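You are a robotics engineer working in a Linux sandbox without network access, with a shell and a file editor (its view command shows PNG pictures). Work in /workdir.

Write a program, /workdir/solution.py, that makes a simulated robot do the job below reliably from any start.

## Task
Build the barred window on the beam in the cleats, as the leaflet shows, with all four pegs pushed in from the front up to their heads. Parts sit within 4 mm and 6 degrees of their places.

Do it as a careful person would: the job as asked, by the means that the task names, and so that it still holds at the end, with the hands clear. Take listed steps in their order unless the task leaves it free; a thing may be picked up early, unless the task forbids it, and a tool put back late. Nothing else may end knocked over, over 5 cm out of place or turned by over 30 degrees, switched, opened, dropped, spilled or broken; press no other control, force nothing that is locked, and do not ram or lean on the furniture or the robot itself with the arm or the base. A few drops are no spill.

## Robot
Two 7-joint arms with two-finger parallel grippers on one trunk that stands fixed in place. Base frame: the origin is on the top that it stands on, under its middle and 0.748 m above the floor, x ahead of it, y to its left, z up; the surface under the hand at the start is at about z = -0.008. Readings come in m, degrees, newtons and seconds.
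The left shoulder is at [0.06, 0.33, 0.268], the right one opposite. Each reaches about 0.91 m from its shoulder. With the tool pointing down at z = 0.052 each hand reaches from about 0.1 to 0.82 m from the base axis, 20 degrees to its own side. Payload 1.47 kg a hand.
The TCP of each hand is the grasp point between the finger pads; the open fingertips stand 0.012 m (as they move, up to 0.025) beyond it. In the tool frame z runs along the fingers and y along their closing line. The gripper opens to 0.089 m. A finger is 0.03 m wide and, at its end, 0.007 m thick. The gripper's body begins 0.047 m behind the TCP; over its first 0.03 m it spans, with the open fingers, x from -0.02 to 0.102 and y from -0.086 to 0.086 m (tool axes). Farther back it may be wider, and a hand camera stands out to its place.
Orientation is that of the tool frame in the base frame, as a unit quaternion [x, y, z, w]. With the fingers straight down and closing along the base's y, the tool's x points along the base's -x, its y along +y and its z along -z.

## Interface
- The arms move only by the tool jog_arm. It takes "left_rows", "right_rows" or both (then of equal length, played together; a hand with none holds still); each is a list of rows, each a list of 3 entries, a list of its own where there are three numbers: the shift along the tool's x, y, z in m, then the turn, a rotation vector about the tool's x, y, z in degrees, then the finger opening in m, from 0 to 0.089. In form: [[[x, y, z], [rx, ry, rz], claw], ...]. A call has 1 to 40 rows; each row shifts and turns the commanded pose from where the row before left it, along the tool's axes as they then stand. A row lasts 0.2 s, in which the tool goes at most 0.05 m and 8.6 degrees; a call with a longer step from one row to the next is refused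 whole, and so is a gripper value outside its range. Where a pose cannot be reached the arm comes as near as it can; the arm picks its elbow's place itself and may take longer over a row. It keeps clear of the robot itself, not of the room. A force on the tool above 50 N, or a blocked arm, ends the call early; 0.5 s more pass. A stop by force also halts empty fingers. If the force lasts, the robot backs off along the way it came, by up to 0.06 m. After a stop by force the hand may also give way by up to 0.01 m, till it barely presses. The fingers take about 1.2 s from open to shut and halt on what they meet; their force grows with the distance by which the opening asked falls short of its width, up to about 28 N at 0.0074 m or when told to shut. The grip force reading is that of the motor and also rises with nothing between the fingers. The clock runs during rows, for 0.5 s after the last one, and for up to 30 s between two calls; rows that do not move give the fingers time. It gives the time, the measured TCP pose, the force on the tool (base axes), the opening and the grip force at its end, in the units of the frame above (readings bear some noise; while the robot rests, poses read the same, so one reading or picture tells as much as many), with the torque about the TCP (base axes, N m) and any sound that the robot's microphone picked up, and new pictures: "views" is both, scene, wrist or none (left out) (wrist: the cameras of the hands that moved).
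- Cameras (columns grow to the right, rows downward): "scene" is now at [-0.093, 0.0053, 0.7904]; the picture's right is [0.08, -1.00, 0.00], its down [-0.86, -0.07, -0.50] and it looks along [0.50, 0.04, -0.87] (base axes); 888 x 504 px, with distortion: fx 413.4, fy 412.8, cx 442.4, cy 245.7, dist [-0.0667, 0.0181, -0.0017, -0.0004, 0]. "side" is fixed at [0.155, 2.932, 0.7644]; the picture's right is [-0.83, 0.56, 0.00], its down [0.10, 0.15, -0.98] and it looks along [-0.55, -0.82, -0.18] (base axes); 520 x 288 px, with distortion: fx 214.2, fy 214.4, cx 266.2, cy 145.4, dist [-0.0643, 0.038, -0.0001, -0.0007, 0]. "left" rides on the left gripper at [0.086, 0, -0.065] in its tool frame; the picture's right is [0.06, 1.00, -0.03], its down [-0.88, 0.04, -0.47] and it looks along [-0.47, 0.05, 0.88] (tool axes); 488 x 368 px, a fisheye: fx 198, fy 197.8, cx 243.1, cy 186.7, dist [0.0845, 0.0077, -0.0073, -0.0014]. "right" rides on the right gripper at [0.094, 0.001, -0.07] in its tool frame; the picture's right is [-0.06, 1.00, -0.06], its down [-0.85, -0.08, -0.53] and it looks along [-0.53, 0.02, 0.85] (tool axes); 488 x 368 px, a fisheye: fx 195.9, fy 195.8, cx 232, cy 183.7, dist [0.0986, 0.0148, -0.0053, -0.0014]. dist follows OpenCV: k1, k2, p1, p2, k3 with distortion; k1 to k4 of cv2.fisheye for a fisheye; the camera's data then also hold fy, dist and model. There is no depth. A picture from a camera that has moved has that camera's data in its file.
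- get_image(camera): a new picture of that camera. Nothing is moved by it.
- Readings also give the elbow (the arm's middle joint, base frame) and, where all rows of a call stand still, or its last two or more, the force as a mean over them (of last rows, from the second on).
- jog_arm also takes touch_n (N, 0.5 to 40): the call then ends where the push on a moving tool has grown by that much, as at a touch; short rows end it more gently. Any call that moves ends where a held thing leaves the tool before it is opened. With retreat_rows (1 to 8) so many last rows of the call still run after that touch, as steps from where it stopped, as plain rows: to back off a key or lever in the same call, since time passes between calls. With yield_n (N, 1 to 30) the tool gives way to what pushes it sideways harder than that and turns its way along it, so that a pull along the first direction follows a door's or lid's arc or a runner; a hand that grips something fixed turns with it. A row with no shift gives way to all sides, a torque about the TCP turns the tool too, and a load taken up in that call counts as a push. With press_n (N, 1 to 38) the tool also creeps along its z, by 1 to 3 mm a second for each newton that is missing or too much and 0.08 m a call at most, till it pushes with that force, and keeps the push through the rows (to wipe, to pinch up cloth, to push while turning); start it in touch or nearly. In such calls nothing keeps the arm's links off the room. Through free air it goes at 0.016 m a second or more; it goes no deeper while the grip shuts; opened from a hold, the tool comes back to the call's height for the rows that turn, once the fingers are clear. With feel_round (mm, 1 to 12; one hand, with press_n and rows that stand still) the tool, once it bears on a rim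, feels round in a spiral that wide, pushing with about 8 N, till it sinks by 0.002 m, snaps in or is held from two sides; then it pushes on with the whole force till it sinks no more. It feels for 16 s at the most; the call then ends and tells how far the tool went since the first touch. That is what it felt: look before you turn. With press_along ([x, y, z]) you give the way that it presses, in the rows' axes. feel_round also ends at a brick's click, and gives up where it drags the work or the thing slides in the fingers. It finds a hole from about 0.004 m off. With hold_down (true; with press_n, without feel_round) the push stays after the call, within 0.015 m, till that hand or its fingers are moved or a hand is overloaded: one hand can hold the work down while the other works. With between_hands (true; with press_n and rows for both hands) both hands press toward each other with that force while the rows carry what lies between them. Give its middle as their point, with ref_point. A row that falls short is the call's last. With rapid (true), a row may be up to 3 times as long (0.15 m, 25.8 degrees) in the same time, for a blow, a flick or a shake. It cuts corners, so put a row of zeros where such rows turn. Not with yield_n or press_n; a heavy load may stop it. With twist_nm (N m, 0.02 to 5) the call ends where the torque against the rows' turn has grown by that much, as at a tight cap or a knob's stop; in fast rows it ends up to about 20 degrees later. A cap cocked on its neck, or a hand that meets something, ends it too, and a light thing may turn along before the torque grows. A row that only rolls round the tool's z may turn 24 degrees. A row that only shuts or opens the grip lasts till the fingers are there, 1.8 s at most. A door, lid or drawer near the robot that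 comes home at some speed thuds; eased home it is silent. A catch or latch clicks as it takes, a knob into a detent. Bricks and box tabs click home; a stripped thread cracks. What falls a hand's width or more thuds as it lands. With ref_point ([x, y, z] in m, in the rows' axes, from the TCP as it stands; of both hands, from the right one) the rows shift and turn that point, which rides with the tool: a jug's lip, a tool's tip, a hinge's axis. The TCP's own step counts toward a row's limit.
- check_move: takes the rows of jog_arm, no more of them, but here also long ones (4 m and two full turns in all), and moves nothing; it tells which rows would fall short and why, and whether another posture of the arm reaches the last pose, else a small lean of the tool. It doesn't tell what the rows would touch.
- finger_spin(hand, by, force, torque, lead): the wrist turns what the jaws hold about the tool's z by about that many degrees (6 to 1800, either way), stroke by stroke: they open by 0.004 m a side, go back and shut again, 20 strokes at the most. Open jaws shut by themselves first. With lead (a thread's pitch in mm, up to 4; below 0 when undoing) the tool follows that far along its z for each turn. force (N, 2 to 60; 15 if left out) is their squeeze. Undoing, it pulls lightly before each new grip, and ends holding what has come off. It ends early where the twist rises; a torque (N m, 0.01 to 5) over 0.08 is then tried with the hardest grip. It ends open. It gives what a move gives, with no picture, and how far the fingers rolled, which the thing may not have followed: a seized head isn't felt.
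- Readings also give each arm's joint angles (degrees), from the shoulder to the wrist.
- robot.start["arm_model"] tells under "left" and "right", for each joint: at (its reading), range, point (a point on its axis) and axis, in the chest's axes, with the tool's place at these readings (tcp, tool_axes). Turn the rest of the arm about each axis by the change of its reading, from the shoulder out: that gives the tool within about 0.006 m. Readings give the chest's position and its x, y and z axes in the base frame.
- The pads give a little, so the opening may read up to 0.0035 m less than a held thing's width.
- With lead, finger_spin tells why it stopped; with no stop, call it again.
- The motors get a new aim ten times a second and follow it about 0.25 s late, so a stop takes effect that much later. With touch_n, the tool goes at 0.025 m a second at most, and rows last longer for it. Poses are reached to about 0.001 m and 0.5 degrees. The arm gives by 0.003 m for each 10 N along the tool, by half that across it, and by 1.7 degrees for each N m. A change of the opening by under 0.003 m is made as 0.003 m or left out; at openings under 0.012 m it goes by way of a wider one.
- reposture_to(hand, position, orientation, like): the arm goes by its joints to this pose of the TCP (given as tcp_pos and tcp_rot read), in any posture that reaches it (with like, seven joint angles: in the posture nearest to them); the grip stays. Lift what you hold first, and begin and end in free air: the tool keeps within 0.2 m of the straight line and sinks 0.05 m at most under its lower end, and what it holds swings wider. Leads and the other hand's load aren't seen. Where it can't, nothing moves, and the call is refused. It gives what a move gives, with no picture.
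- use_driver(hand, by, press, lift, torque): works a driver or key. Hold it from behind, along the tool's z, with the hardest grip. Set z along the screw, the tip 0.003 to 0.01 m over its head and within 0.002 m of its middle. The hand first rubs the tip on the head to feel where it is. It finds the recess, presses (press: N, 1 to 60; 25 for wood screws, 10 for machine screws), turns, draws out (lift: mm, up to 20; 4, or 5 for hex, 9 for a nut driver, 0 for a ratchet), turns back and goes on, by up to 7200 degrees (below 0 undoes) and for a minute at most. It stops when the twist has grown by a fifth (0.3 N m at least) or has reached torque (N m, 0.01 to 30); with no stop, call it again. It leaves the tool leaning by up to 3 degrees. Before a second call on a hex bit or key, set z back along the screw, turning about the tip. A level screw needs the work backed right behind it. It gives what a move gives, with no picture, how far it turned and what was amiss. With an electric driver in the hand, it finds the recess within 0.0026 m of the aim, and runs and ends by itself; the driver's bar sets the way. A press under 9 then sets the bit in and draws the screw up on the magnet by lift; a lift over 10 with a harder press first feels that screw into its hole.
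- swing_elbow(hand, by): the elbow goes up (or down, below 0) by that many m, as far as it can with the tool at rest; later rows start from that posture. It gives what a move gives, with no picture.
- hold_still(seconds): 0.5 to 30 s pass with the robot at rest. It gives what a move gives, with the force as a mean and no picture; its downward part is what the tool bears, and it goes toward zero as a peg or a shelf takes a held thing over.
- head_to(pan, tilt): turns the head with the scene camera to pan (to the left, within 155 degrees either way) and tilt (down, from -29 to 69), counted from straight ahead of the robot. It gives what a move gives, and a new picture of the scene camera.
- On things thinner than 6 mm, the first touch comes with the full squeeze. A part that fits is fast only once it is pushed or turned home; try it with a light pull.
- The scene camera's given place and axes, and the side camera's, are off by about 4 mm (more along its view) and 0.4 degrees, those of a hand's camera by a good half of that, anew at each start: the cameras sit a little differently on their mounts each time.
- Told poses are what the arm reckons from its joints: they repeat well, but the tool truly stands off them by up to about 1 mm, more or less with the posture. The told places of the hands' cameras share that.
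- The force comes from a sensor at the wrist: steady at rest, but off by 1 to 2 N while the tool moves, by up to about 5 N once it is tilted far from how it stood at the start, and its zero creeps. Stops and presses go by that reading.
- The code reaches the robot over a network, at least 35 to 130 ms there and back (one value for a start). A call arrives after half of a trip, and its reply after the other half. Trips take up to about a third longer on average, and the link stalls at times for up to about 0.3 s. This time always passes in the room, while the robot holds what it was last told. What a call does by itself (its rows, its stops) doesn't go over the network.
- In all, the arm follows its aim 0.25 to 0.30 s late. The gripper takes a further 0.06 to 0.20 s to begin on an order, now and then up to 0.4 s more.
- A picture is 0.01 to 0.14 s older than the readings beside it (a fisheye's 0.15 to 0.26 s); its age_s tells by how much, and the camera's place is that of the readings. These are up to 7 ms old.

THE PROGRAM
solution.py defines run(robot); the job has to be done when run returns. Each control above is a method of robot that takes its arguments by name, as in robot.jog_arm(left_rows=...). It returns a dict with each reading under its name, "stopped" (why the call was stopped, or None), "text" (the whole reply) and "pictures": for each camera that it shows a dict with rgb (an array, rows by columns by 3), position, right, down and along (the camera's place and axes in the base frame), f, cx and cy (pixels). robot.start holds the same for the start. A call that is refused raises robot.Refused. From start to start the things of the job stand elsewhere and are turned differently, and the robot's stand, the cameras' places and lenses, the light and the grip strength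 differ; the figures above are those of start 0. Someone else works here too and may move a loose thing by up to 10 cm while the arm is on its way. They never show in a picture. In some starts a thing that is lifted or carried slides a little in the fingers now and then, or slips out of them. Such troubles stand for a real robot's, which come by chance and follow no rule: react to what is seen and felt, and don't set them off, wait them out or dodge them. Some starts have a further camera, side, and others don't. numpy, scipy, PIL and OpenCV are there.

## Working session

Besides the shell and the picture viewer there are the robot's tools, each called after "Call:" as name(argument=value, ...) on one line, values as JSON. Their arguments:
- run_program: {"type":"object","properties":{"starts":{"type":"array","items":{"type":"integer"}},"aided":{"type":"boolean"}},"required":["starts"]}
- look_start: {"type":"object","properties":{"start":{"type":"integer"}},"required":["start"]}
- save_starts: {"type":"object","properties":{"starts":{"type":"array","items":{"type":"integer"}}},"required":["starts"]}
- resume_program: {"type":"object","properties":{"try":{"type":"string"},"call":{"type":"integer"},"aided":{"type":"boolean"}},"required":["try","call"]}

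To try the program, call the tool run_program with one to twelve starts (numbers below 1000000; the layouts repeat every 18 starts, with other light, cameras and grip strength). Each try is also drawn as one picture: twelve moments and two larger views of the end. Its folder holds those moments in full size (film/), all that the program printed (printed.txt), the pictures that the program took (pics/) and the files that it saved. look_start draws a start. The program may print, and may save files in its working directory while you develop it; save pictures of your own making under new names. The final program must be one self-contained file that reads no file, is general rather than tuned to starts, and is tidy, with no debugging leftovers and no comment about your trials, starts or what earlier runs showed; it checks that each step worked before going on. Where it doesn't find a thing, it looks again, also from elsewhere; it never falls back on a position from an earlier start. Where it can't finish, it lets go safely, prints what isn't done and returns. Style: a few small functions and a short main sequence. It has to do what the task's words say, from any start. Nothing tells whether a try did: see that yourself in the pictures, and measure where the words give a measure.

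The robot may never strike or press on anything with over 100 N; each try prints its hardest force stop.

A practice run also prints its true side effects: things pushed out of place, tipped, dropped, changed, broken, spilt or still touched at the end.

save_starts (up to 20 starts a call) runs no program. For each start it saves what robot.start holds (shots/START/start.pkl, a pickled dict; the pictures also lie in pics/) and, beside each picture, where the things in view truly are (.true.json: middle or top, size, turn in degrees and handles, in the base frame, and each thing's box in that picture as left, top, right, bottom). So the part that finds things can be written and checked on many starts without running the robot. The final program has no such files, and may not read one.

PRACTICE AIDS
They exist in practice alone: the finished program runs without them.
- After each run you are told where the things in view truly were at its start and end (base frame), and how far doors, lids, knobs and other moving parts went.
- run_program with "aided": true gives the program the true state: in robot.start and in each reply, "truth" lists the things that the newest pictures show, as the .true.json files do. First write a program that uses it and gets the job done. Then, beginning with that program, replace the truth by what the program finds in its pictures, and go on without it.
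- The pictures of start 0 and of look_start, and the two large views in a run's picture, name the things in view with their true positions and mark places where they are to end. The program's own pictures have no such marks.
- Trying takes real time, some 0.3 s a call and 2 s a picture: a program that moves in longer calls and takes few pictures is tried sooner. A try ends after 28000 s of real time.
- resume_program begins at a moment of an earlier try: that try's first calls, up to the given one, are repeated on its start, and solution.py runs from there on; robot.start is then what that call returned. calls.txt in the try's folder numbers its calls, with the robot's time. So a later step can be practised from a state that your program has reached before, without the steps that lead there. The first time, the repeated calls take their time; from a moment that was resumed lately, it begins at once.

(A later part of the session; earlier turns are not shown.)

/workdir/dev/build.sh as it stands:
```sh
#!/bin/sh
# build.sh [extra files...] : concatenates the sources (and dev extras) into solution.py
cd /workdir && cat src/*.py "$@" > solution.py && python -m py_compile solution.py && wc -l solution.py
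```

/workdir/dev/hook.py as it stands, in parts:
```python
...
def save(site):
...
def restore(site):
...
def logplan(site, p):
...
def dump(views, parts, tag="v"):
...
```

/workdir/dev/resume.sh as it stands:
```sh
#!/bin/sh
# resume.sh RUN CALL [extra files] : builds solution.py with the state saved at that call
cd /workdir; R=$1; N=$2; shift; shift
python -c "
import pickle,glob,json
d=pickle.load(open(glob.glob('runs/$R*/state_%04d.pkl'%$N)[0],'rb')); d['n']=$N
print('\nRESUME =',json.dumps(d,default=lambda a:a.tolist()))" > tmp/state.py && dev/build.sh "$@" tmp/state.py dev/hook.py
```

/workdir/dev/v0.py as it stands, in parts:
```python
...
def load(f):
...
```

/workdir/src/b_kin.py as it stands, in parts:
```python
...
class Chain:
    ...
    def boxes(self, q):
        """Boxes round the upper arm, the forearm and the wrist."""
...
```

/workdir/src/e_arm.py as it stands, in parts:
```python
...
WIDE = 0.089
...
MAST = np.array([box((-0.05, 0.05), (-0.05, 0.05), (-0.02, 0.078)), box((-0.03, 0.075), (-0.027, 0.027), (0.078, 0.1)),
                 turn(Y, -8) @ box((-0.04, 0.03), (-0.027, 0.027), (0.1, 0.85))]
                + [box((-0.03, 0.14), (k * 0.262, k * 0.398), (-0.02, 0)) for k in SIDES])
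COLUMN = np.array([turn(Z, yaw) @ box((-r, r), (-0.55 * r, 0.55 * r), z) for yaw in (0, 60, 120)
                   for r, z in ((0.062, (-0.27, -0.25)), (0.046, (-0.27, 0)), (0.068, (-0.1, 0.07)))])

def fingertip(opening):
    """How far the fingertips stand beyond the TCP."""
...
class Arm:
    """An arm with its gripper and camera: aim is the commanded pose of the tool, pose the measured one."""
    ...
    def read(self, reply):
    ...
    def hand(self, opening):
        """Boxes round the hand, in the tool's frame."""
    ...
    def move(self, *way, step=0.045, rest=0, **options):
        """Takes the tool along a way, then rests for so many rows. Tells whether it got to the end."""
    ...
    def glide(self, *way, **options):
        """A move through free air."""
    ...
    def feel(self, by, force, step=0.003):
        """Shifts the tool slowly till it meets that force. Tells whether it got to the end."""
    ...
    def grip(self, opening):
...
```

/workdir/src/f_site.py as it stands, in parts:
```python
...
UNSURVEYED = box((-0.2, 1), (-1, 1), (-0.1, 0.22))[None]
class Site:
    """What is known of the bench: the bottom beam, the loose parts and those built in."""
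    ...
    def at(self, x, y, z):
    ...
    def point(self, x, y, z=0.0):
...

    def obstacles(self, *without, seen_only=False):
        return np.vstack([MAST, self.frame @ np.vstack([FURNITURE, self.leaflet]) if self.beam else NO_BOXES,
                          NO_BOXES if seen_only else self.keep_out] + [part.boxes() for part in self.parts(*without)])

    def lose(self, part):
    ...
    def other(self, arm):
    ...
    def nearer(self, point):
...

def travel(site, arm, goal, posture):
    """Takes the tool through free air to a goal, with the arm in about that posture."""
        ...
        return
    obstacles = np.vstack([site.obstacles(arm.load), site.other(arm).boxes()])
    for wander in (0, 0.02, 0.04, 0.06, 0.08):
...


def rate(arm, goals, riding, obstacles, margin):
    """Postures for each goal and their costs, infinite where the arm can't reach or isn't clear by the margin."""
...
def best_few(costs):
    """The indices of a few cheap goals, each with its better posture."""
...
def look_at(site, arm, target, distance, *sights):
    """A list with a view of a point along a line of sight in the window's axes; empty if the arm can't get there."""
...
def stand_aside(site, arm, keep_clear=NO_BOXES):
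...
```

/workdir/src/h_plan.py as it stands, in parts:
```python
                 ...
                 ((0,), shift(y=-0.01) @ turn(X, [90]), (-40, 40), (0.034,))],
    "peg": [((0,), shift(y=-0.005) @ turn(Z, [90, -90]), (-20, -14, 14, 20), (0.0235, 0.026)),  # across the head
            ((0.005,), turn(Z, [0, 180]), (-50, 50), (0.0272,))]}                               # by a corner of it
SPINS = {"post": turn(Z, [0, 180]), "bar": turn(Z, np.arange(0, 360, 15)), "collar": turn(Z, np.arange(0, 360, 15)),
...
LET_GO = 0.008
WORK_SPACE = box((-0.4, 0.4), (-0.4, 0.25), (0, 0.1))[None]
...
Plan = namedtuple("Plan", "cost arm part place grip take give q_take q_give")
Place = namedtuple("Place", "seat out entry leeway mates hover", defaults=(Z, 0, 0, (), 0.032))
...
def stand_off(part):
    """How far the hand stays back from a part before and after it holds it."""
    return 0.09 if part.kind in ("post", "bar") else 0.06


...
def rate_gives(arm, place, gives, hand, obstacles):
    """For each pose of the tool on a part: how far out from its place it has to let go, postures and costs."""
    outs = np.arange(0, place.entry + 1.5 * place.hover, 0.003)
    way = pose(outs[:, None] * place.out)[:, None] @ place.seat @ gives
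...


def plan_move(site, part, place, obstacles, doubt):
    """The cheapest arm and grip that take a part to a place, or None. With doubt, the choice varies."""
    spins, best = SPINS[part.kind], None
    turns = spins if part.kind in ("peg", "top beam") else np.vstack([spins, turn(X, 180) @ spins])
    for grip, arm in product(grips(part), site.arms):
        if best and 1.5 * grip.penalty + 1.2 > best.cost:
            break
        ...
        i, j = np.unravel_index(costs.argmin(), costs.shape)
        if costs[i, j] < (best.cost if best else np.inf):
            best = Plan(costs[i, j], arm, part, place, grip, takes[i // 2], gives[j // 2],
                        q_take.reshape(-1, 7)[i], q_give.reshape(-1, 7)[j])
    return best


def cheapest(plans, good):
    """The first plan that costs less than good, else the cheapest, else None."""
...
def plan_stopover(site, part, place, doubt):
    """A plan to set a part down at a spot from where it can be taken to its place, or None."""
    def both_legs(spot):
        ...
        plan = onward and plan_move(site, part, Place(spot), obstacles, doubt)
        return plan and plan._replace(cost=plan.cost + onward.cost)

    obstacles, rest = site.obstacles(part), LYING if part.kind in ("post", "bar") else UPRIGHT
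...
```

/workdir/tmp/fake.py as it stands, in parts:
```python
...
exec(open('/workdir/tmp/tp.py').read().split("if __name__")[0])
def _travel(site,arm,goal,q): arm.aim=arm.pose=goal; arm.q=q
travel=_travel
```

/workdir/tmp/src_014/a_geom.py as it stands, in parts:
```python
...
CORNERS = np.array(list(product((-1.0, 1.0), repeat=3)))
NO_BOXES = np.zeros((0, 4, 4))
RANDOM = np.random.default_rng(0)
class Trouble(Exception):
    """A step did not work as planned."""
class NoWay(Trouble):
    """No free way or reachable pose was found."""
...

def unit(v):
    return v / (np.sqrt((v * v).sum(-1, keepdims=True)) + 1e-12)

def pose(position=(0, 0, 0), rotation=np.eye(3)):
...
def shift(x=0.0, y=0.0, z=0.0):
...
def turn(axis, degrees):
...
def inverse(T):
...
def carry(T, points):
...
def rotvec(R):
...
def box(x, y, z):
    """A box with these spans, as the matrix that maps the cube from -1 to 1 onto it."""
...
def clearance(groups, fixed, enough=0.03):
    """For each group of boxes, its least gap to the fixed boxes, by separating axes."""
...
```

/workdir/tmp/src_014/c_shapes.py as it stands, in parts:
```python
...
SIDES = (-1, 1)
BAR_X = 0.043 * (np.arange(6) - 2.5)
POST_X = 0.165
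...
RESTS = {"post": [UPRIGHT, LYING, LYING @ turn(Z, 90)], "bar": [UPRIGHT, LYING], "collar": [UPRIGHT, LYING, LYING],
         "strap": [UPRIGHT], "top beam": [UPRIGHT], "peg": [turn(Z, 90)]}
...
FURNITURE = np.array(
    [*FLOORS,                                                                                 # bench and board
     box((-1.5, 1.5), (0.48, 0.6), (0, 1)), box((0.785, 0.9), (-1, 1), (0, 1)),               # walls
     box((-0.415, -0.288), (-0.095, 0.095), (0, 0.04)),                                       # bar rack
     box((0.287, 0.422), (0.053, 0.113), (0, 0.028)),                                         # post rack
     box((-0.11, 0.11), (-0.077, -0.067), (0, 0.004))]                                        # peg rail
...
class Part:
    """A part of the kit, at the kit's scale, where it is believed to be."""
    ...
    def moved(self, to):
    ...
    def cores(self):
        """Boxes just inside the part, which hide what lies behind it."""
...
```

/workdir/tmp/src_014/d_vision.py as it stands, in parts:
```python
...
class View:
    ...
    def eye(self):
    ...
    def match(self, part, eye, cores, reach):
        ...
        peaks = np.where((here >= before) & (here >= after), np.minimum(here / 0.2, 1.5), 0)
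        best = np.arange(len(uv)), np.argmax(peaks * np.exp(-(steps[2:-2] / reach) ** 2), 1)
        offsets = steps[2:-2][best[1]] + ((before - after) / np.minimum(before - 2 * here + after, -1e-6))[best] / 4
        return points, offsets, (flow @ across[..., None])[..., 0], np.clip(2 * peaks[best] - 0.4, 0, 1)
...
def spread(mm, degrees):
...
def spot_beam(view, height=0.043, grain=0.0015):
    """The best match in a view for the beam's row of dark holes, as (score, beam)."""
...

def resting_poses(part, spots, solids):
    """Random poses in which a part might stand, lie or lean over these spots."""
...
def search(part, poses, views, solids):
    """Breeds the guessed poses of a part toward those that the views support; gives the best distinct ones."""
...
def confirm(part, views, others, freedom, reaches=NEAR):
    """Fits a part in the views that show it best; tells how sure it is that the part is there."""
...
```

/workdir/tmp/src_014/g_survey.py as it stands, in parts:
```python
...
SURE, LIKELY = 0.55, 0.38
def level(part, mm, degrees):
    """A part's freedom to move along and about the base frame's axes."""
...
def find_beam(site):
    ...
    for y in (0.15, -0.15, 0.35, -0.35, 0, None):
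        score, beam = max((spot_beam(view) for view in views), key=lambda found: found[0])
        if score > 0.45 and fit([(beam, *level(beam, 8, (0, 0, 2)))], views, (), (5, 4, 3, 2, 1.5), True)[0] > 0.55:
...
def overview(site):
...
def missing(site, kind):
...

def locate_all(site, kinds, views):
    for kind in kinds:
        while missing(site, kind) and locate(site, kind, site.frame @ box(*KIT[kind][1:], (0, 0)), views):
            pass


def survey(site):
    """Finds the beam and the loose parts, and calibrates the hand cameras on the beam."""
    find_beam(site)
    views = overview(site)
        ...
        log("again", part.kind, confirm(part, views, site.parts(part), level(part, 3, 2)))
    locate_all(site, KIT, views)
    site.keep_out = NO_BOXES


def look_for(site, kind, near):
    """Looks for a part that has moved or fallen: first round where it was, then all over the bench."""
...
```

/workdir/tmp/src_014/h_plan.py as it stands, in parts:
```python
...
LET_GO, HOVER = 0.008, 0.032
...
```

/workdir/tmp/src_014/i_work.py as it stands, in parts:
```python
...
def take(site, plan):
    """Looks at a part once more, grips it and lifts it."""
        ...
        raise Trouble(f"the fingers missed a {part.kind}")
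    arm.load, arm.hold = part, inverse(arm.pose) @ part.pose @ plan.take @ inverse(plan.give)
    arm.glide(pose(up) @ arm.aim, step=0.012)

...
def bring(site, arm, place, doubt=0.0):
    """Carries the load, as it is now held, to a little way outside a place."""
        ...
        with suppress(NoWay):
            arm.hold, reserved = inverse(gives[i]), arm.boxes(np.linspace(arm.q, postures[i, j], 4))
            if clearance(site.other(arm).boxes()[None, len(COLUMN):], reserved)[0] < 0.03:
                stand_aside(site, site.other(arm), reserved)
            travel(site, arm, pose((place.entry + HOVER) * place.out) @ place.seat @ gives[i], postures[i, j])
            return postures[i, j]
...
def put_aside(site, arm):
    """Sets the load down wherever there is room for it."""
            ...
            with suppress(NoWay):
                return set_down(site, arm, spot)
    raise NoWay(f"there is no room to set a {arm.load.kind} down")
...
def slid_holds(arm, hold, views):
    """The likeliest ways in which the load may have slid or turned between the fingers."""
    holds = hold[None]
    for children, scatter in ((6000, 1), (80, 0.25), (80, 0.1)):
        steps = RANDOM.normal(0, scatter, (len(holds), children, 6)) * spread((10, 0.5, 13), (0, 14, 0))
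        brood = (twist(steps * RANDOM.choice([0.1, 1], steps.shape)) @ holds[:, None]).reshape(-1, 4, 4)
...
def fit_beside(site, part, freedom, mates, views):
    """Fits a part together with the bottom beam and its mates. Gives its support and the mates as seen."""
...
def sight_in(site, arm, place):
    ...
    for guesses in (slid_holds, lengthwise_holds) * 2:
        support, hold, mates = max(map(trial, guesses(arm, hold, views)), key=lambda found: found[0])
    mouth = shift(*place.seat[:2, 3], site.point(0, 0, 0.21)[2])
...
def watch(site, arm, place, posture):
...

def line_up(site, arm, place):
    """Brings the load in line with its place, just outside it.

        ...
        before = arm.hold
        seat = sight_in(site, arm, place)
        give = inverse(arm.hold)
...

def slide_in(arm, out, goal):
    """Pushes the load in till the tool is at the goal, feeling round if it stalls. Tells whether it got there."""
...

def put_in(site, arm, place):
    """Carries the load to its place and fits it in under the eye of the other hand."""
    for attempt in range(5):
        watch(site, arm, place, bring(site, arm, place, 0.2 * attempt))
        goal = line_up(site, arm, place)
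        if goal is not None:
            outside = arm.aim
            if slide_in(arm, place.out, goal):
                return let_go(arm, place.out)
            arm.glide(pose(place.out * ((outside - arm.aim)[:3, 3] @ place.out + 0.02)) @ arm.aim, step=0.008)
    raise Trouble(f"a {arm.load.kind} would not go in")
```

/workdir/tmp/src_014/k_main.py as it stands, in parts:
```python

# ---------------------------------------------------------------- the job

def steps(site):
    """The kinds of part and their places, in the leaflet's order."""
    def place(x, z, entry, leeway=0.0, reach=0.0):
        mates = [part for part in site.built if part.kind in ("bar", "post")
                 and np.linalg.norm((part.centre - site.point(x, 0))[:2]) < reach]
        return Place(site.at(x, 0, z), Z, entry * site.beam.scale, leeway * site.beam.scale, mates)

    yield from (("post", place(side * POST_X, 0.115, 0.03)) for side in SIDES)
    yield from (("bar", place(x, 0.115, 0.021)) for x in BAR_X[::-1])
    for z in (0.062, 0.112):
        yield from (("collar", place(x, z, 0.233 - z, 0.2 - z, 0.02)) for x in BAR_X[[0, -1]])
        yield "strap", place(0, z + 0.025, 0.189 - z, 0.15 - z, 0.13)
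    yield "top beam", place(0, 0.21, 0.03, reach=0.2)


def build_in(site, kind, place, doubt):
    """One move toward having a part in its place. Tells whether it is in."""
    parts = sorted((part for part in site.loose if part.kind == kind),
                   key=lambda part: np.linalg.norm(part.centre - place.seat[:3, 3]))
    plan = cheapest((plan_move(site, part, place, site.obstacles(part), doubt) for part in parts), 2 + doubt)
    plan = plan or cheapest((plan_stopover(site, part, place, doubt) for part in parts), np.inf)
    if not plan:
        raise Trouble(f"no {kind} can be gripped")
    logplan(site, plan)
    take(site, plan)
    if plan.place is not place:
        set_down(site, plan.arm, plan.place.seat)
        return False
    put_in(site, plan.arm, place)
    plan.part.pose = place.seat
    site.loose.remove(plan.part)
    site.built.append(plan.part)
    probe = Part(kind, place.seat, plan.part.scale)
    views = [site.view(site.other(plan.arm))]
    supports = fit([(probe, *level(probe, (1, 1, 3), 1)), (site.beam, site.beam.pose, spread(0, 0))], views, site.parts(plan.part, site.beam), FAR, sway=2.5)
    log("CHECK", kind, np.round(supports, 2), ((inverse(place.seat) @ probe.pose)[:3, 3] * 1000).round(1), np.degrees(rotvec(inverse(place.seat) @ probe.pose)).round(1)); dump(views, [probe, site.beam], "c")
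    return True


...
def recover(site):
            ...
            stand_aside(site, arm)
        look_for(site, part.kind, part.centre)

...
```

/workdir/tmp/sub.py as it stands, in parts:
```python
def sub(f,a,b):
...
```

```bash
cd /workdir && python - <<'E'
exec(open('/workdir/tmp/sub.py').read())
sub('h','(-20, -14, 14, 20), (0.0235','(-20, -14, 0, 14, 20), (0.0235')
# ---- vision: ground and resting poses
redef('d','ground','''
def ground(points, solids, highest=0.07):
    """The height of the topmost thing under each point, leaving out things that are higher than that."""
    heights, corners = np.full((1000, 1000), -1, np.float32), carry(solids, CORNERS)
    for solid in sorted(corners[corners[..., 2].max(1) < highest], key=lambda solid: solid[:, 2].max()):
        cv2.fillConvexPoly(heights, cv2.convexHull(np.int32(solid[:, :2] * 400 + 500)), solid[:, 2].max())
    cells = np.clip(np.int32(points * 400 + 500), 0, 999)
    return heights[cells[..., 1], cells[..., 0]]
''')
redef('d','resting_poses','''
def resting_poses(part, spots, solids, fallen):
    """Random poses in which a part might stand, lie or lean over these spots; a fallen one also steeply or high up."""
    rests = RANDOM.choice(RESTS[part.kind] + [turn(X, 90), turn(X, 180)] * fallen, len(spots))
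    tilts = RANDOM.uniform(-25, 25, len(spots)) * RANDOM.choice([0, 0, 0.25, 1] + [2.5] * fallen, len(spots))
    poses = pose(spots * (1, 1, 0)) @ turn(Z, RANDOM.uniform(0, 360, len(spots))) @ turn(Y, tilts) @ rests
    spine, foot = carry(poses, part.spine(21)), carry(poses, part.corners)[..., 2].min(1)
    under = np.where(RANDOM.random((len(spots), 1)) < 0.2 * fallen, ground(spine, solids, 0.25), ground(spine, solids))
    poses[:, 2, 3] = (under - spine[..., 2]).max(1) + spine[..., 2].min(1) - foot
    return poses
''')
sub('a','''def unit(v):''','''def best(scored):
    """The item with the highest score, which is its first entry; (0, None) where there is none."""
    return max(scored, key=lambda item: item[0], default=(0, None))


def unit(v):''')
s=open('src/d_vision.py').read().replace('        best = np.arange(len(uv))','        pick = np.arange(len(uv))').replace('[best[1]]','[pick[1]]').replace('[best]','[pick]'); open('src/d_vision.py','w').write(s)
s=open('src/h_plan.py').read().replace('spins, best =','spins, plan =').replace('if best and 1.5 * grip.penalty + 1.2 > best.cost','if plan and 1.5 * grip.penalty + 1.2 > plan.cost').replace('(best.cost if best else','(plan.cost if plan else').replace('best = Plan(','plan = Plan(').replace('    return best\n','    return plan\n'); open('src/h_plan.py','w').write(s)
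sub('g','max((spot_beam(view) for view in views), key=lambda found: found[0])','best(map(spot_beam, views))')
sub('f','''    def obstacles(self, *without, seen_only=False):
        return np.vstack([MAST, self.frame @ np.vstack([FURNITURE, self.leaflet]) if self.beam else NO_BOXES,
                          NO_BOXES if seen_only else self.keep_out] + [part.boxes() for part in self.parts(*without)])
''','''    def solids(self, *without):
        """Boxes round what things can rest on."""
        return np.vstack([self.frame @ FURNITURE] + [part.boxes() for part in self.parts(*without)])

    def obstacles(self, *without):
        """Boxes round all that the arms keep clear of."""
        return np.vstack([MAST, self.keep_out] + ([self.solids(*without), self.frame @ self.leaflet] if self.beam else []))
''')
redef('g','locate','''
def locate(site, kind, region, views, fallen=False):
    """Searches a region (a flat box) in the views for one more part of a kind; gives a score and the best guess."""
    part, solids, found = Part(kind, None, site.beam.scale), site.solids(), []
    for _ in range(3):
        area = region
        for _ in range(2):
            spots = carry(area, RANDOM.uniform(-1, 1, (15000, 3)))
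            scored = [(confirm(guess, views, site.parts(), level(guess, 4, 5)), guess)
                      for guess in search(part, resting_poses(part, spots, solids, fallen), views, solids)]
            score, guess = best(item for item in scored if clearance(item[1].cores()[None], solids)[0] > -0.003)
            area = pose(guess.centre, 0.03 * np.eye(3)) if guess else region
            found.append((score, guess))
        if best(found)[0] > SURE + 0.15 * fallen:
            break
    log("locate", kind, round(best(found)[0], 2), best(found)[1] and (inverse(site.beam.pose) @ best(found)[1].pose)[:3, 2:].T.ravel().round(3))
    return best(found)
''')
redef('g','locate_all','''
def locate_all(site, kinds, views):
    for kind in kinds:
        while missing(site, kind):
            score, part = locate(site, kind, site.frame @ box(*KIT[kind][1:], (0, 0)), views)
            if score < LIKELY:
                break
            site.loose.append(part)
''')
sub('g','''    locate_all(site, KIT, views)
    site.keep_out = NO_BOXES
''','''    locate_all(site, KIT, views)
    site.keep_out = NO_BOXES
    site.lost = [Part(kind, site.at(*np.mean(KIT[kind][1:], 1), 0), site.beam.scale)
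                 for kind in KIT for _ in range(missing(site, kind))]
''')
redef('g','look_for','''
def look_round(site, spot, distance):
    """Views of a spot from three sides."""
    sights = turn(Z, RANDOM.uniform(0, 120) + np.arange(0, 360, 120))[:, :3, :3] @ (0.6, 0, -1)
    stand_aside(site, site.other(site.nearer(spot)))
    return sum((look_at(site, site.nearer(spot), spot, distance, sight) for sight in sights), [])


def look_for(site, lost):
    """Looks for a part that has moved or fallen: first round where it was, then all over the bench."""
    def candidate(region):
        score, part = locate(site, lost.kind, region, views, fallen=True)
        if score < 0.25:
            return score, part
        views.extend(look_round(site, part.centre, 0.14 + 0.5 * part.corners.max()))
        return locate(site, lost.kind, pose(part.centre, 0.04 * np.eye(3)), views, fallen=True)

    site.keep_out = shift(z=-0.16) @ UNSURVEYED
    views = look_round(site, lost.centre * (1, 1, 0), 0.38 if lost.kind == "post" else 0.28)
    score, part = candidate(pose(lost.centre, 0.17 * np.eye(3)))
    if score < SURE - 0.1 * (lost.kind == "peg"):
        views += overview(site)
        score, part = best([(score, part), candidate(site.frame @ box((-0.7, 0.7), (-0.4, 0.35), (0, 0)))])
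    site.keep_out = NO_BOXES
    dump(views, [part] if part else [], "l")
    if score > LIKELY:
        site.lost.remove(lost)
        site.loose.append(part)
        while clearance(part.cores()[None], site.frame @ site.leaflet)[0] < 0:
            site.leaflet = shift(y=0.003) @ site.leaflet @ np.diag([0.99, 1, 1, 1])
''')
# ---- work
sub('i','''    arm.load, arm.hold = part, inverse(arm.pose) @ part.pose @ plan.take @ inverse(plan.give)
''','''    offset = (inverse(arm.pose) @ part.pose @ plan.take)[:3, 3]
    arm.load, arm.hold = part, pose(offset * (1, 0, 1)) @ inverse(plan.give)
''')
redef('i','let_go','''
def let_go(arm, away):
    """Opens the fingers a little, draws them back and takes the hand away from its load."""
    part, arm.load = arm.load, None
    part.pose = arm.pose @ arm.hold
    arm.grip(min(arm.opening + LET_GO, WIDE))
    back = arm.aim @ shift(z=-0.013)
    arm.move(back, back, pose(away) @ back, step=0.012, rest=1)
''')
sub('i','(place.entry + HOVER)','(place.entry + place.hover)')
redef('i','set_down','''
def set_down(site, arm, place):
    bring(site, arm, place)
    arm.feel(-(place.hover + 0.01) * Z, 4, 0.002)
    let_go(arm, stand_off(arm.load) * Z)
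''')
sub('i','return set_down(site, arm, spot)','return set_down(site, arm, Place(spot))')
sub('i','''max(map(trial, guesses(arm, hold, views)), key=lambda found: found[0])''','best(map(trial, guesses(arm, hold, views)))')
sub('i','spread((10, 0.5, 13), (0, 14, 0))','spread((10, 0.5, 13), (skew, 14, skew))')
sub('i','''    holds = hold[None]
''','''    holds, skew = hold[None], 3 * (arm.load.kind == "peg")
''')
redef('i','slide_in','''
def slide_in(arm, place, goal):
    """Pushes the load in toward the tool's goal: gently till it has entered, then firmly. Tells whether it is in."""
    def out():
        return (arm.pose @ arm.hold - place.seat)[:3, 3] @ place.out

    for force in (7, 20):
        to_go = (arm.pose - goal)[:3, 3] @ place.out
        if arm.feel(-(to_go + 0.001) * place.out, force, 0.002) or not 0.002 < out() < place.entry - 0.006:
            break
    log("out", round(out() * 1000, 1), "of", round(place.entry * 1000), "goal", round((goal @ arm.hold - place.seat)[:3, 3] @ place.out * 1000), force)
    return out() < place.leeway + 0.004
''')
redef('i','put_in','''
def put_in(site, arm, place):
    """Carries the load to its place and fits it in under the eye of the other hand."""
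    for attempt in range(5):
        watch(site, arm, place, bring(site, arm, place, 0.2 * attempt))
        goal = line_up(site, arm, place, np.cross(place.out, RANDOM.normal(0, 0.0004 * attempt, 3)))
        if goal is not None:
            outside = arm.aim
            if slide_in(arm, place, goal):
                site.lose(arm.load)
                return let_go(arm, min(stand_off(arm.load), 2.5 * place.hover) * place.out)
            arm.glide(outside, step=0.008)
    raise Trouble(f"a {arm.load.kind} would not go in")


def press_home(site, part, place):
    """Pushes a part the rest of its way with the tips of shut fingers."""
    spin, tilt, roll = np.array(list(product(range(0, 360, 10), (10, 30, 45, 60, 70, 76), range(0, 360, 90)))).T
    outward = pose(rotation=Rotation.align_vectors(place.out, Z)[0].as_matrix())
    turned = outward @ turn(Z, spin) @ turn(Y, 180 - tilt) @ turn(Z, roll)
    tips = carry(turned, CORNERS * (0.014, 0.006, 0) + (fingertip(0) - 0.003) * Z)
    leading = (tips @ place.out < (tips @ place.out).min(1, keepdims=True) + 1e-4)[..., None]
    face = place.seat[:3, 3] + (part.corners @ place.seat[:3, :3].T @ place.out).max() * place.out
    homes = pose(face - tips.mean(1, where=leading)) @ turned
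    run_up = ((part.centre - place.seat[:3, 3]) @ place.out + 0.012) * place.out
    choices = []
    for arm in site.arms:
        free = clearance(homes[:, None] @ arm.hand(0), site.obstacles()) > 0.003
        goals, obstacles = pose(run_up) @ homes[free], np.vstack([site.obstacles(), site.other(arm).column])
        postures, costs = rate(arm, goals, arm.hand(0), obstacles, 0.002)
        costs += (tilt[free, None] / 80) ** 2 + RANDOM.uniform(0, 0.2, costs.shape)
        choices += [(costs[i, j], arm, goals[i], postures[i, j]) for i, j in best_few(costs)]
    for cost, arm, goal, posture in sorted(choices, key=lambda choice: choice[0]):
        with suppress(NoWay):
            log("PUSH", arm.name, round(cost, 1), (inverse(site.beam.pose) @ goal)[:3, (0, 2)].T.round(2))
            make_room(site, arm, posture)
            arm.grip(0)
            travel(site, arm, goal, posture, part.boxes())
            arm.feel(-run_up - 0.02 * place.out, 36, 0.0012)
            return arm.glide(goal, step=0.01)
    raise NoWay(f"the {part.kind} can't be pushed home")
''')
sub('i','''            arm.hold, reserved = inverse(gives[i]), arm.boxes(np.linspace(arm.q, postures[i, j], 4))
            if clearance(site.other(arm).boxes()[None, len(COLUMN):], reserved)[0] < 0.03:
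                stand_aside(site, site.other(arm), reserved)
''','''            arm.hold = inverse(gives[i])
            make_room(site, arm, postures[i, j])
''')
sub('f','''def travel(site, arm, goal, posture):''','''def travel(site, arm, goal, posture, keep_clear=NO_BOXES):''')
sub('f','''np.vstack([site.obstacles(arm.load), site.other(arm).boxes()])''','''np.vstack([site.obstacles(arm.load), site.other(arm).boxes(), keep_clear])''')
open('src/f_site.py','a').write('''

def make_room(site, arm, posture):
    """Takes the other arm aside if it is in this one's way to a posture."""
    needed = arm.boxes(np.linspace(arm.q, posture, 4))
    if clearance(site.other(arm).boxes()[None, len(COLUMN):], needed)[0] < 0.03:
        stand_aside(site, site.other(arm), needed)
''')
open('src/k_main.py','w').write('''

# ---------------------------------------------------------------- the job

def steps(site):
    """The kinds of part and their places, in the leaflet's order."""
    def from_above(x, z, entry, leeway=0.0, reach=0.0):
        mates = [part for part in site.built if part.kind in ("bar", "post")
                 and np.linalg.norm((part.centre - site.point(x, 0))[:2]) < reach]
        return Place(site.at(x, 0, z), Z, entry * scale, leeway * scale, mates)

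    def from_the_front(x, z):
        mates = [part for part in site.built if part.kind == "top beam" and z > 0.1]
        return Place(site.at(x, -0.033, z), -site.beam.pose[:3, 1], 0.048 * scale, 0.028 * scale, mates, 0.012)

    scale = site.beam.scale
    yield from (("post", from_above(side * POST_X, 0.115, 0.03)) for side in SIDES)
    yield from (("bar", from_above(x, 0.115, 0.021)) for x in BAR_X[::-1])
    for z in (0.062, 0.112):
        yield from (("collar", from_above(x, z, 0.233 - z, 0.2 - z, 0.02)) for x in BAR_X[[0, -1]])
        yield "strap", from_above(0, z + 0.025, 0.189 - z, 0.15 - z, 0.13)
    yield "top beam", from_above(0, 0.21, 0.03, reach=0.2)
    yield from (("peg", from_the_front(side * POST_X, z)) for z, side in product((0.024, 0.206), SIDES))


def seen_out(site, part, place, views):
    """How far the views show a part to stand out of its seat; None where they don't show it on its way in."""
    def trial(out):
        guess = part.moved(pose(out * place.out) @ place.seat)
        return fit_beside(site, guess, level(guess, 2, 1.5), (), views)[0], guess.pose

    support, seen = best(map(trial, np.arange(0, place.entry, 0.004))) if views else (0, None)
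    log("SEEN", part.kind, round(support, 2), views and ((inverse(place.seat) @ seen)[:3, 3] * 1000).round(1), views and np.degrees(rotvec(inverse(place.seat) @ seen)).round(1)); dump(views, [part.moved(seen), site.beam], "c")
    if support < 0.42 or np.linalg.norm(np.cross((seen - place.seat)[:3, 3], place.out)) > 0.005:
        return None
    part.pose = seen
    return (seen - place.seat)[:3, 3] @ place.out


def bring_home(site, part, place):
    """Looks whether a part is in its place, and pushes it in where it stands out. Tells whether it is home."""
    for _ in range(3):
        views = []
        for arm, side in zip(site.arms, SIDES):
            views += look_at(site, arm, place.seat[:3, 3], 0.15 + 0.5 * part.corners.max(),
                             (-0.6 * side, 1, -0.7), (-0.6 * side, -1, -0.7))
        out = seen_out(site, part, place, views)
        if out is None:
            return False
        if out < 0.0025:
            site.lost.remove(part)
            site.built.append(part.moved(place.seat))
            return True
        press_home(site, part, place)
    raise Trouble(f"a {part.kind} won't go home")


def carry_out(site, plan):
    logplan(site, plan)
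    take(site, plan)
    (put_in if plan.place.entry else set_down)(site, plan.arm, plan.place)


def build_in(site, kind, place, doubt):
    """One move toward having a part in its place. Tells whether it is in."""
    for part in [part for part in site.lost[::-1] if part.kind == kind]:
        if np.linalg.norm((part.centre - place.seat[:3, 3])[:2]) < 0.1 and bring_home(site, part, place):
            return True
        look_for(site, part)
    parts = sorted((part for part in site.loose if part.kind == kind),
                   key=lambda part: np.linalg.norm(part.centre - place.seat[:3, 3]))
    plan = cheapest((plan_move(site, part, place, site.obstacles(part), doubt) for part in parts), 2 + doubt)
    plan = plan or cheapest((plan_stopover(site, part, place, doubt) for part in parts), np.inf)
    if not plan:
        raise Trouble(f"no {kind} can be gripped")
    carry_out(site, plan)
    return False


def clear_top_beam(site, doubt):
    """One move toward having the top beam where the bars won't hem it in. Tells whether it is there."""
    for part in [part for part in site.lost if part.kind == "top beam"]:
        look_for(site, part)
    for part in site.loose:
        if part.kind == "top beam" and clearance(part.cores()[None], site.frame @ WORK_SPACE)[0] < 0:
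            plan = plan_stopover(site, part, Place(site.at(0, 0, 0.21), Z, 0.03), doubt)
            if not plan:
                raise Trouble("there is no room for the top beam")
            carry_out(site, plan)
            return False
    return True


def empty_hands(site):
    """Sets down what a hand still holds, and notes what it has lost."""
    site.keep_out = NO_BOXES
    for arm in site.arms:
        if arm.load:
            arm.grip(0)
            if arm.opening > 0.004:
                put_aside(site, arm)
                continue
            arm.load.pose = arm.pose @ arm.hold
            site.lose(arm.load)
            arm.load = None


def persist(site, move, *arguments):
    """Repeats a move till it tells that it is done, choosing more freely after each trouble."""
    troubles = 0
    for _ in range(12):
        try:
            empty_hands(site)
            if move(site, *arguments, min(0.3 * troubles, 1.5)):
                return save(site)
        except Trouble as trouble:
            troubles += 1
            log("TROUBLE", trouble)
    raise Trouble("gave up")


def run(robot):
    site = Site(robot)
    if not restore(site):
        survey(site)
        save(site)
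    done = len(site.built)
    for k, (kind, place) in enumerate(steps(site)):
        if k >= done:
            if kind == "bar":
                persist(site, clear_top_beam)
            persist(site, build_in, kind, place)
    for arm in site.arms:
        stand_aside(site, arm)
''')
E
cat > tmp/t6.py <<'E'
__name__='x'
exec(open('/workdir/tmp/t3.py').read())
Arm.grip=Arm.feel=Arm.glide=lambda *a,**k:None
for s in map(int,sys.argv[1:]):
    site=finished(s); out='%d:'%s; t=time.time()
    def log(*a):
        global out
        out+=' P%s%s z%s'%(a[1][0],a[2],a[3][1].round(1))
    for kind,place in steps(site):
        if kind!='peg': continue
        parts=sorted(site.loose,key=lambda part: np.linalg.norm(part.centre - place.seat[:3, 3]))
        b=cheapest((plan_move(site,p,place,site.obstacles(p),0) for p in parts),2); out+=' |'
        if not b:
            b=cheapest((plan_stopover(site,p,place,0) for p in parts),np.inf); out+=' stop'
            if b:
                b.part.pose=b.place.seat; out+=str((inverse(site.beam.pose)@b.part.pose)[:2,3].round(2)); b=plan_move(site,b.part,place,site.obstacles(b.part),0)
        out+=' --' if not b else ' %s%s%.1f'%(b.arm.name[0],'C' if abs(b.grip.tool[1,1])>.5 else '',b.cost)
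        p=b.part if b else parts[0]; site.loose.remove(p); p.pose=pose(0.02*place.out)@place.seat
        try: press_home(site,p,place)
        except NoWay: out+=' NOPUSH'
        site.built.append(p.moved(place.seat))
    print(' '.join(out.split()),'%.0fs'%(time.time()-t),flush=True)
E
sed -i 's/def _travel(site,arm,goal,q)/def _travel(site,arm,goal,q,*a)/' tmp/fake.py
export OMP_NUM_THREADS=1; python tmp/t6.py 0 1 4 6 7 8 > tmp/o1 & python tmp/t6.py 9 11 13 14 16 17 > tmp/o2; wait; cat tmp/o1 tmp/o2
```

```text
0: | r2.2 Pl1.3 z[-0.3 0.7 -0.6] | l2.2 Pr1.2 z[ 0.2 0.7 -0.7] | r1.9 Pl0.4 z[-0.2 1. -0.1] | l1.9 Pr0.4 z[0. 1. 0.2] 7s
1: | stop[ 0.05 -0.16] lC4.7 Pl1.9 z[-0.8 0.5 -0.4] | stop[0.15 0.1 ] lC4.1 Pl1.4 z[-0.5 0.3 -0.8] | l3.2 Pl1.3 z[ 1. 0.2 -0. ] | stop -- Pl0.6 z[-0. 0.5 -0.9] 69s
4: | l3.6 Pr1.5 z[-0.5 0.5 -0.7] | rC4.0 Pr1.3 z[ 0.5 0.5 -0.7] | r2.1 Pl0.6 z[-0.7 0.7 0.3] | l2.1 Pr0.6 z[ 0.1 0.5 -0.9] 9s
6: | r2.3 Pr1.3 z[-0.1 0.3 -0.9] | stop -- Pr1.3 z[ 0.2 0.3 -0.9] | r2.3 Pl0.3 z[0.5 0.9 0.2] | r2.0 Pl0.4 z[ 0. 1. -0.2] 60s
7: | l2.0 Pr1.3 z[ 0.3 0.3 -0.9] | stop[ 0.01 -0.17] rC4.7 Pr1.6 z[ 0.6 0.7 -0.4] | l1.9 Pl0.6 z[ 0.4 0.9 -0.3] | stop[-0.05 -0.16] r2.4 Pr1.1 z[ 0.8 0.3 -0.5] 41s
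8: | l3.7 Pl1.7 z[ 0.7 0.3 -0.6] | r2.0 Pl1.2 z[-0.4 0.5 -0.8] | l4.0 Pl0.5 z[0.7 0.7 0. ] | stop -- Pl0.5 z[-0.1 0.7 -0.7] 16s
9: | l2.0 Pl1.2 z[-0. 0.3 -0.9] | r3.8 Pr1.2 z[-0.5 0.7 -0.5] | r3.2 Pr0.4 z[ 0.2 1. -0. ] | stop -- Pr0.3 z[-0.4 0.9 0.3] 23s
11: | l2.0 Pl1.2 z[-0. 0.7 -0.7] | r3.8 Pr1.2 z[-0.5 0.7 -0.5] | r3.1 Pr0.4 z[0.2 1. 0.1] | r3.8 Pr0.3 z[-0.5 0.9 0.2] 8s
13: | l3.2 Pr1.2 z[-0.3 0.7 -0.6] | l2.3 Pr1.1 z[-0. 0.7 -0.7] | r1.9 Pl0.4 z[-0.4 0.9 0.4] | r1.8 Pr0.5 z[-0.4 0.9 0.4] 8s
14: | stop[ 0.18 -0.17] lC4.6 Pl1.4 z[-0.7 0.2 -0.7] | r2.3 Pl1.2 z[-0.4 0.5 -0.8] | l2.6 Pl0.6 z[-0.4 0.7 -0.6] | l2.1 Pr0.5 z[-0.1 1. 0.1] 21s
16: | r3.9 Pl1.4 z[ 0.4 0.5 -0.8] | stop[ 0.17 -0.15] r3.6 Pr1.1 z[-0.4 0.7 -0.6] | stop -- Pr0.4 z[0.3 0.9 0.4] | stop -- Pr0.2 z[-0.2 1. 0. ] 80s
17: | l4.2 Pl1.4 z[ 0.7 0.3 -0.7] | rC3.5 Pl1.1 z[-0.1 0.7 -0.7] | l4.4 Pl0.4 z[ 0.7 0.7 -0.1] | stop -- Pl0.4 z[-0. 1. -0.2] 16s
```

```bash
cd /workdir && python - <<'E'
exec(open('/workdir/tmp/sub.py').read())
sub('h','place.entry + 1.5 * place.hover','place.entry + place.hover + 0.002')
sub('h','''    return 0.09 if part.kind in ("post", "bar") else 0.06''','''    return {"post": 0.09, "bar": 0.09, "peg": 0.033}.get(part.kind, 0.06)''')
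sub('i','min(stand_off(arm.load), 2.5 * place.hover)','stand_off(arm.load)')
sub('k','mates, 0.012)','mates, 0.009)')
sub('e','(0.068, (-0.1, 0.07))','(0.066, (-0.08, 0.07))')
sub('h','''(-50, 50), (0.0272,))]}                               # by a corner of it''','''(-50, 50), (0.0272,)),                                # by a corner of it
            ((0,), turn(Z, [0, 180]), (-25, 25), (0.0304,))]}''')
E
sed -i "s/out+=' P%s%s z%s'.*/out+=' P'/" tmp/t6.py
export OMP_NUM_THREADS=1; python tmp/t6.py 1 4 6 7 8 > tmp/o1 & python tmp/t6.py 9 11 14 16 17 > tmp/o2; wait; cat tmp/o1 tmp/o2
python - <<'E'
import pickle,numpy as np
exec(open('/workdir/dev/lib.py').read())
f='/workdir/runs/014_start31/state_0604.pkl'; d=pickle.load(open(f,'rb')); print(d.keys())
E
sed -n 603,606p runs/014_start31/calls.txt | cut -c1-100; dev/resume.sh 014_start31 604
```

```text
1: | stop[-0.02 -0.16] lC5.2 P | stop[0.11 0.12] rC3.7 P | l2.7 P | stop -- P 97s
4: | l3.6 P | rC4.0 P | r2.1 P | l2.1 P 9s
6: | r2.3 P | l2.9 P | r2.3 P | r2.0 P 11s
7: | l2.0 P | stop[-0.03 -0.21] rC5.0 P | l1.9 P | l2.7 P 25s
8: | l3.7 P | r2.0 P | l4.0 P | rC4.2 P 8s
9: | l2.0 P | r3.8 P | r2.9 P | r3.2 P 10s
11: | l2.0 P | r3.7 P | r3.0 P | r3.0 P 9s
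14: | stop[-0.12 0.15] lC4.5 P | r2.3 P | l2.6 P | l2.1 P 26s
16: | r3.9 P | stop[ 0.16 -0.17] r2.5 P | rC4.9 P | rC5.2 P 24s
17: | l4.2 P | rC3.5 P | l3.0 P | stop[0.15 0.1 ] l2.1 P 23s
dict_keys(['leaflet', 'beam', 'loose', 'built', 'err', 'mount', 'model'])
603 977.0 s jog_arm
604 977.0 s get_image
605 977.4 s check_move
606 978.1 s jog_arm
1611 solution.py
```

```bash
cd /workdir && dev/resume.sh 014_start31 604 && ls runs | tail -4
```

```text
1611 solution.py
013_start9
014_start2
014_start30
014_start31
```

Call:
resume_program(try="014_start31", call=604)

```text
start 31: the program crashed; ended at 977 s after 0 calls; force stops 0; side effects: none; picture: runs/015_start31/film.png
truly, at the start (base frame, m): teak window post middle [0.378, -0.187, 0.1], turned 20.0 degrees; teak window post middle [0.42, -0.308, 0.1], turned -53.0 degrees; grey window bar middle [0.316, 0.427, 0.095], turned -161.0 degrees; grey window bar middle [0.377, 0.421, 0.095], turned -30.0 degrees; grey window bar middle [0.438, 0.414, 0.095], turned 152.0 degrees; grey window bar middle [0.309, 0.362, 0.095], turned -140.0 degrees; grey window bar middle [0.37, 0.355, 0.095], turned 148.0 degrees; grey window bar middle [0.431, 0.349, 0.095], turned 51.0 degrees; black bar collar middle [0.112, -0.12, 0.013], turned -4.0 degrees; black bar collar middle [0.214, -0.106, 0.021], turned -131.0 degrees; black tie strap middle [0.508, 0.184, 0.016], turned 86.0 degrees; black bar collar middle [0.229, -0.331, 0.021], turned -146.0 degrees; black bar collar middle [0.287, -0.275, 0.021], turned 80.0 degrees; black tie strap middle [0.481, -0.1, 0.016], turned -98.0 degrees; teak top beam middle [0.417, 0.061, 0.019], turned 87.0 degrees; bamboo peg middle [0.278, 0.156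, 0.008], turned -93.0 degrees
truly, at the end (base frame, m): teak window post middle [0.355, 0.214, 0.109], turned 84.0 degrees; teak window post middle [0.322, -0.096, 0.109], turned -96.0 degrees; grey window bar middle [0.345, 0.119, 0.108], turned 155.0 degrees; grey window bar middle [0.341, 0.079, 0.108], turned -119.0 degrees; grey window bar middle [0.349, 0.16, 0.108], turned 129.0 degrees; grey window bar middle [0.332, -0.002, 0.108], turned -141.0 degrees; grey window bar middle [0.328, -0.042, 0.108], turned 99.0 degrees; grey window bar middle [0.336, 0.039, 0.108], turned 37.0 degrees; black bar collar middle [0.329, -0.042, 0.059], turned 60.0 degrees; black bar collar middle [0.349, 0.16, 0.059], turned -82.0 degrees; black tie strap middle [0.339, 0.059, 0.083], turned 84.0 degrees; black bar collar middle [0.329, -0.042, 0.106], turned -125.0 degrees; black bar collar middle [0.35, 0.16, 0.106], turned 72.0 degrees; black tie strap middle [0.337, 0.058, 0.13], turned -96.0 degrees; teak top beam middle [0.338, 0.058, 0.199], turned 84.0 degrees; bamboo peg middle [0.278, 0.156, 0.008], turned -93.0 degrees
                                                                                                                                                                                                                                                                                                                                                                                                                                                                                                                                                                                                                                                                                                                                                                                                                                                                                                                                                                                                                                                                                                                                                                                                                                                                                                    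                                                                                                                                                                                                                                                                                                                                                                                                                                                                                                                                                                                                                                                                                                                                                                                                                                                                                                                                                                                                                                                                                                                                                                                                                           ^^^^^
NameError: name 'false' is not defined. Did you mean: 'False'?
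```

```bash
cd /workdir && cat > dev/resume.sh <<'E'
#!/bin/sh
# resume.sh RUN CALL [extra files] : builds solution.py with the state saved at that call
cd /workdir; R=$1; N=$2; shift; shift
python -c "
import pickle,glob,json,pprint
d=pickle.load(open(glob.glob('runs/$R*/state_%04d.pkl'%$N)[0],'rb')); d['n']=$N
print('\nRESUME =',pprint.pformat(json.loads(json.dumps(d,default=lambda a:a.tolist())),width=200,compact=True))" > tmp/state.py && dev/build.sh "$@" tmp/state.py dev/hook.py && (cd tmp; python ../solution.py)
E
dev/resume.sh 014_start31 604; python -m pyflakes solution.py 2>&1 | head
```

```text
1715 solution.py
python3.13: No module named pyflakes
```

Call:
resume_program(try="014_start31", call=604)

```text
start 31: the program ran to its end; ended at 1014 s after 25 calls; force stops 0; side effects: win peg0 is still touched; picture: runs/016_start31/film.png
truly, at the start (base frame, m): teak window post middle [0.378, -0.187, 0.1], turned 20.0 degrees; teak window post middle [0.42, -0.308, 0.1], turned -53.0 degrees; grey window bar middle [0.316, 0.427, 0.095], turned -161.0 degrees; grey window bar middle [0.377, 0.421, 0.095], turned -30.0 degrees; grey window bar middle [0.438, 0.414, 0.095], turned 152.0 degrees; grey window bar middle [0.309, 0.362, 0.095], turned -140.0 degrees; grey window bar middle [0.37, 0.355, 0.095], turned 148.0 degrees; grey window bar middle [0.431, 0.349, 0.095], turned 51.0 degrees; black bar collar middle [0.112, -0.12, 0.013], turned -4.0 degrees; black bar collar middle [0.214, -0.106, 0.021], turned -131.0 degrees; black tie strap middle [0.508, 0.184, 0.016], turned 86.0 degrees; black bar collar middle [0.229, -0.331, 0.021], turned -146.0 degrees; black bar collar middle [0.287, -0.275, 0.021], turned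 80.0 degrees; black tie strap middle [0.481, -0.1, 0.016], turned -98.0 degrees; teak top beam middle [0.417, 0.061, 0.019], turned 87.0 degrees; bamboo peg middle [0.278, 0.156, 0.008], turned -93.0 degrees
truly, at the end (base frame, m): teak window post middle [0.355, 0.214, 0.109], turned 84.0 degrees; teak window post middle [0.322, -0.096, 0.109], turned -96.0 degrees; grey window bar middle [0.345, 0.119, 0.108], turned 155.0 degrees; grey window bar middle [0.341, 0.079, 0.108], turned -119.0 degrees; grey window bar middle [0.349, 0.16, 0.108], turned 129.0 degrees; grey window bar middle [0.332, -0.002, 0.108], turned -141.0 degrees; grey window bar middle [0.328, -0.042, 0.108], turned 99.0 degrees; grey window bar middle [0.336, 0.039, 0.108], turned 37.0 degrees; black bar collar middle [0.329, -0.042, 0.059], turned 60.0 degrees; black bar collar middle [0.349, 0.16, 0.059], turned -82.0 degrees; black tie strap middle [0.339, 0.059, 0.083], turned 84.0 degrees; black bar collar middle [0.329, -0.042, 0.106], turned -125.0 degrees; black bar collar middle [0.35, 0.16, 0.106], turned 72.0 degrees; black tie strap middle [0.337, 0.058, 0.13], turned -96.0 degrees; teak top beam middle [0.338, 0.058, 0.199], turned 84.0 degrees; bamboo peg middle [0.293, 0.22, 0.024], turned -96.0 degrees
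ite, *arguments, min(0.3 * troubles, 1.5)):
       ~~~~^^^^^^^^^^^^^^^^^^^^^^^^^^^^^^^^^^^^^^^^^^^^
  File "solution.py", line 1468, in build_in
    carry_out(site, plan)
    ~~~~~~~~~^^^^^^^^^^^^
  File "solution.py", line 1453, in carry_out
    (put_in if plan.place.entry else set_down)(site, plan.arm, plan.place)
    ~~~~~~~~~~~~~~~~~~~~~~~~~~~~~~~~~~~~~~~~~~^^^^^^^^^^^^^^^^^^^^^^^^^^^^
  File "solution.py", line 1357, in put_in
    goal = line_up(site, arm, place, np.cross(place.out, RANDOM.normal(0, 0.0004 * attempt, 3)))
TypeError: line_up() takes 3 positional arguments but 4 were given

calls 629 robot 1014s real 33s cpu 5s
```

```bash
cd /workdir && python - <<'E'
exec(open('/workdir/tmp/sub.py').read())
sub('i','''def line_up(site, arm, place):
    """Brings the load in line with its place, just outside it.''','''def line_up(site, arm, place, aside):
    """Brings the load in line with its place, or a little aside, just outside it.''')
sub('i','seat = sight_in(site, arm, place)','seat = pose(aside) @ sight_in(site, arm, place)')
E
dev/resume.sh 014_start31 604
```

```text
1715 solution.py
```

Call:
resume_program(try="014_start31", call=604)

```text
start 31: the program ran to its end; ended at 1732 s after 493 calls; force stops 0; side effects: none; picture: runs/017_start31/film.png
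truly, at the start (base frame, m): teak window post middle [0.378, -0.187, 0.1], turned 20.0 degrees; teak window post middle [0.42, -0.308, 0.1], turned -53.0 degrees; grey window bar middle [0.316, 0.427, 0.095], turned -161.0 degrees; grey window bar middle [0.377, 0.421, 0.095], turned -30.0 degrees; grey window bar middle [0.438, 0.414, 0.095], turned 152.0 degrees; grey window bar middle [0.309, 0.362, 0.095], turned -140.0 degrees; grey window bar middle [0.37, 0.355, 0.095], turned 148.0 degrees; grey window bar middle [0.431, 0.349, 0.095], turned 51.0 degrees; black bar collar middle [0.112, -0.12, 0.013], turned -4.0 degrees; black bar collar middle [0.214, -0.106, 0.021], turned -131.0 degrees; black tie strap middle [0.508, 0.184, 0.016], turned 86.0 degrees; black bar collar middle [0.229, -0.331, 0.021], turned -146.0 degrees; black bar collar middle [0.287, -0.275, 0.021], turned 80.0 degrees; black tie strap middle [0.481, -0.1, 0.016], turned -98.0 degrees; teak top beam middle [0.417, 0.061, 0.019], turned 87.0 degrees; bamboo peg middle [0.278, 0.156, 0.008], turned -93.0 degrees
truly, at the end (base frame, m): teak window post middle [0.366, 0.212, 0.109], turned 86.0 degrees; teak window post middle [0.344, -0.1, 0.109], turned -94.0 degrees; grey window bar middle [0.359, 0.117, 0.108], turned 158.0 degrees; grey window bar middle [0.356, 0.076, 0.108], turned -115.0 degrees; grey window bar middle [0.35, -0.005, 0.108], turned -139.0 degrees; grey window bar middle [0.353, 0.036, 0.108], turned 40.0 degrees; black tie strap middle [0.354, 0.056, 0.083], turned 86.0 degrees; black tie strap middle [0.355, 0.056, 0.13], turned -94.0 degrees; teak top beam middle [0.354, 0.056, 0.199], turned 86.0 degrees; bamboo peg middle [0.335, -0.099, 0.023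], turned -94.0 degrees; bamboo peg middle [0.289, 0.036, 0.008], turned -50.0 degrees; bamboo peg middle [0.276, -0.016, 0.008], turned -87.0 degrees
Traceback (most recent call last):
  File "solution.py", line 1712, in run
    try: _run(spy)
         ~~~~^^^^^
  File "solution.py", line 1524, in run
    persist(site, build_in, kind, place)
    ~~~~~~~^^^^^^^^^^^^^^^^^^^^^^^^^^^^^
  File "solution.py", line 1511, in persist
    raise Trouble("gave up")
<run_path>.Trouble: gave up

calls 1097 robot 1732s real 767s cpu 147s
```

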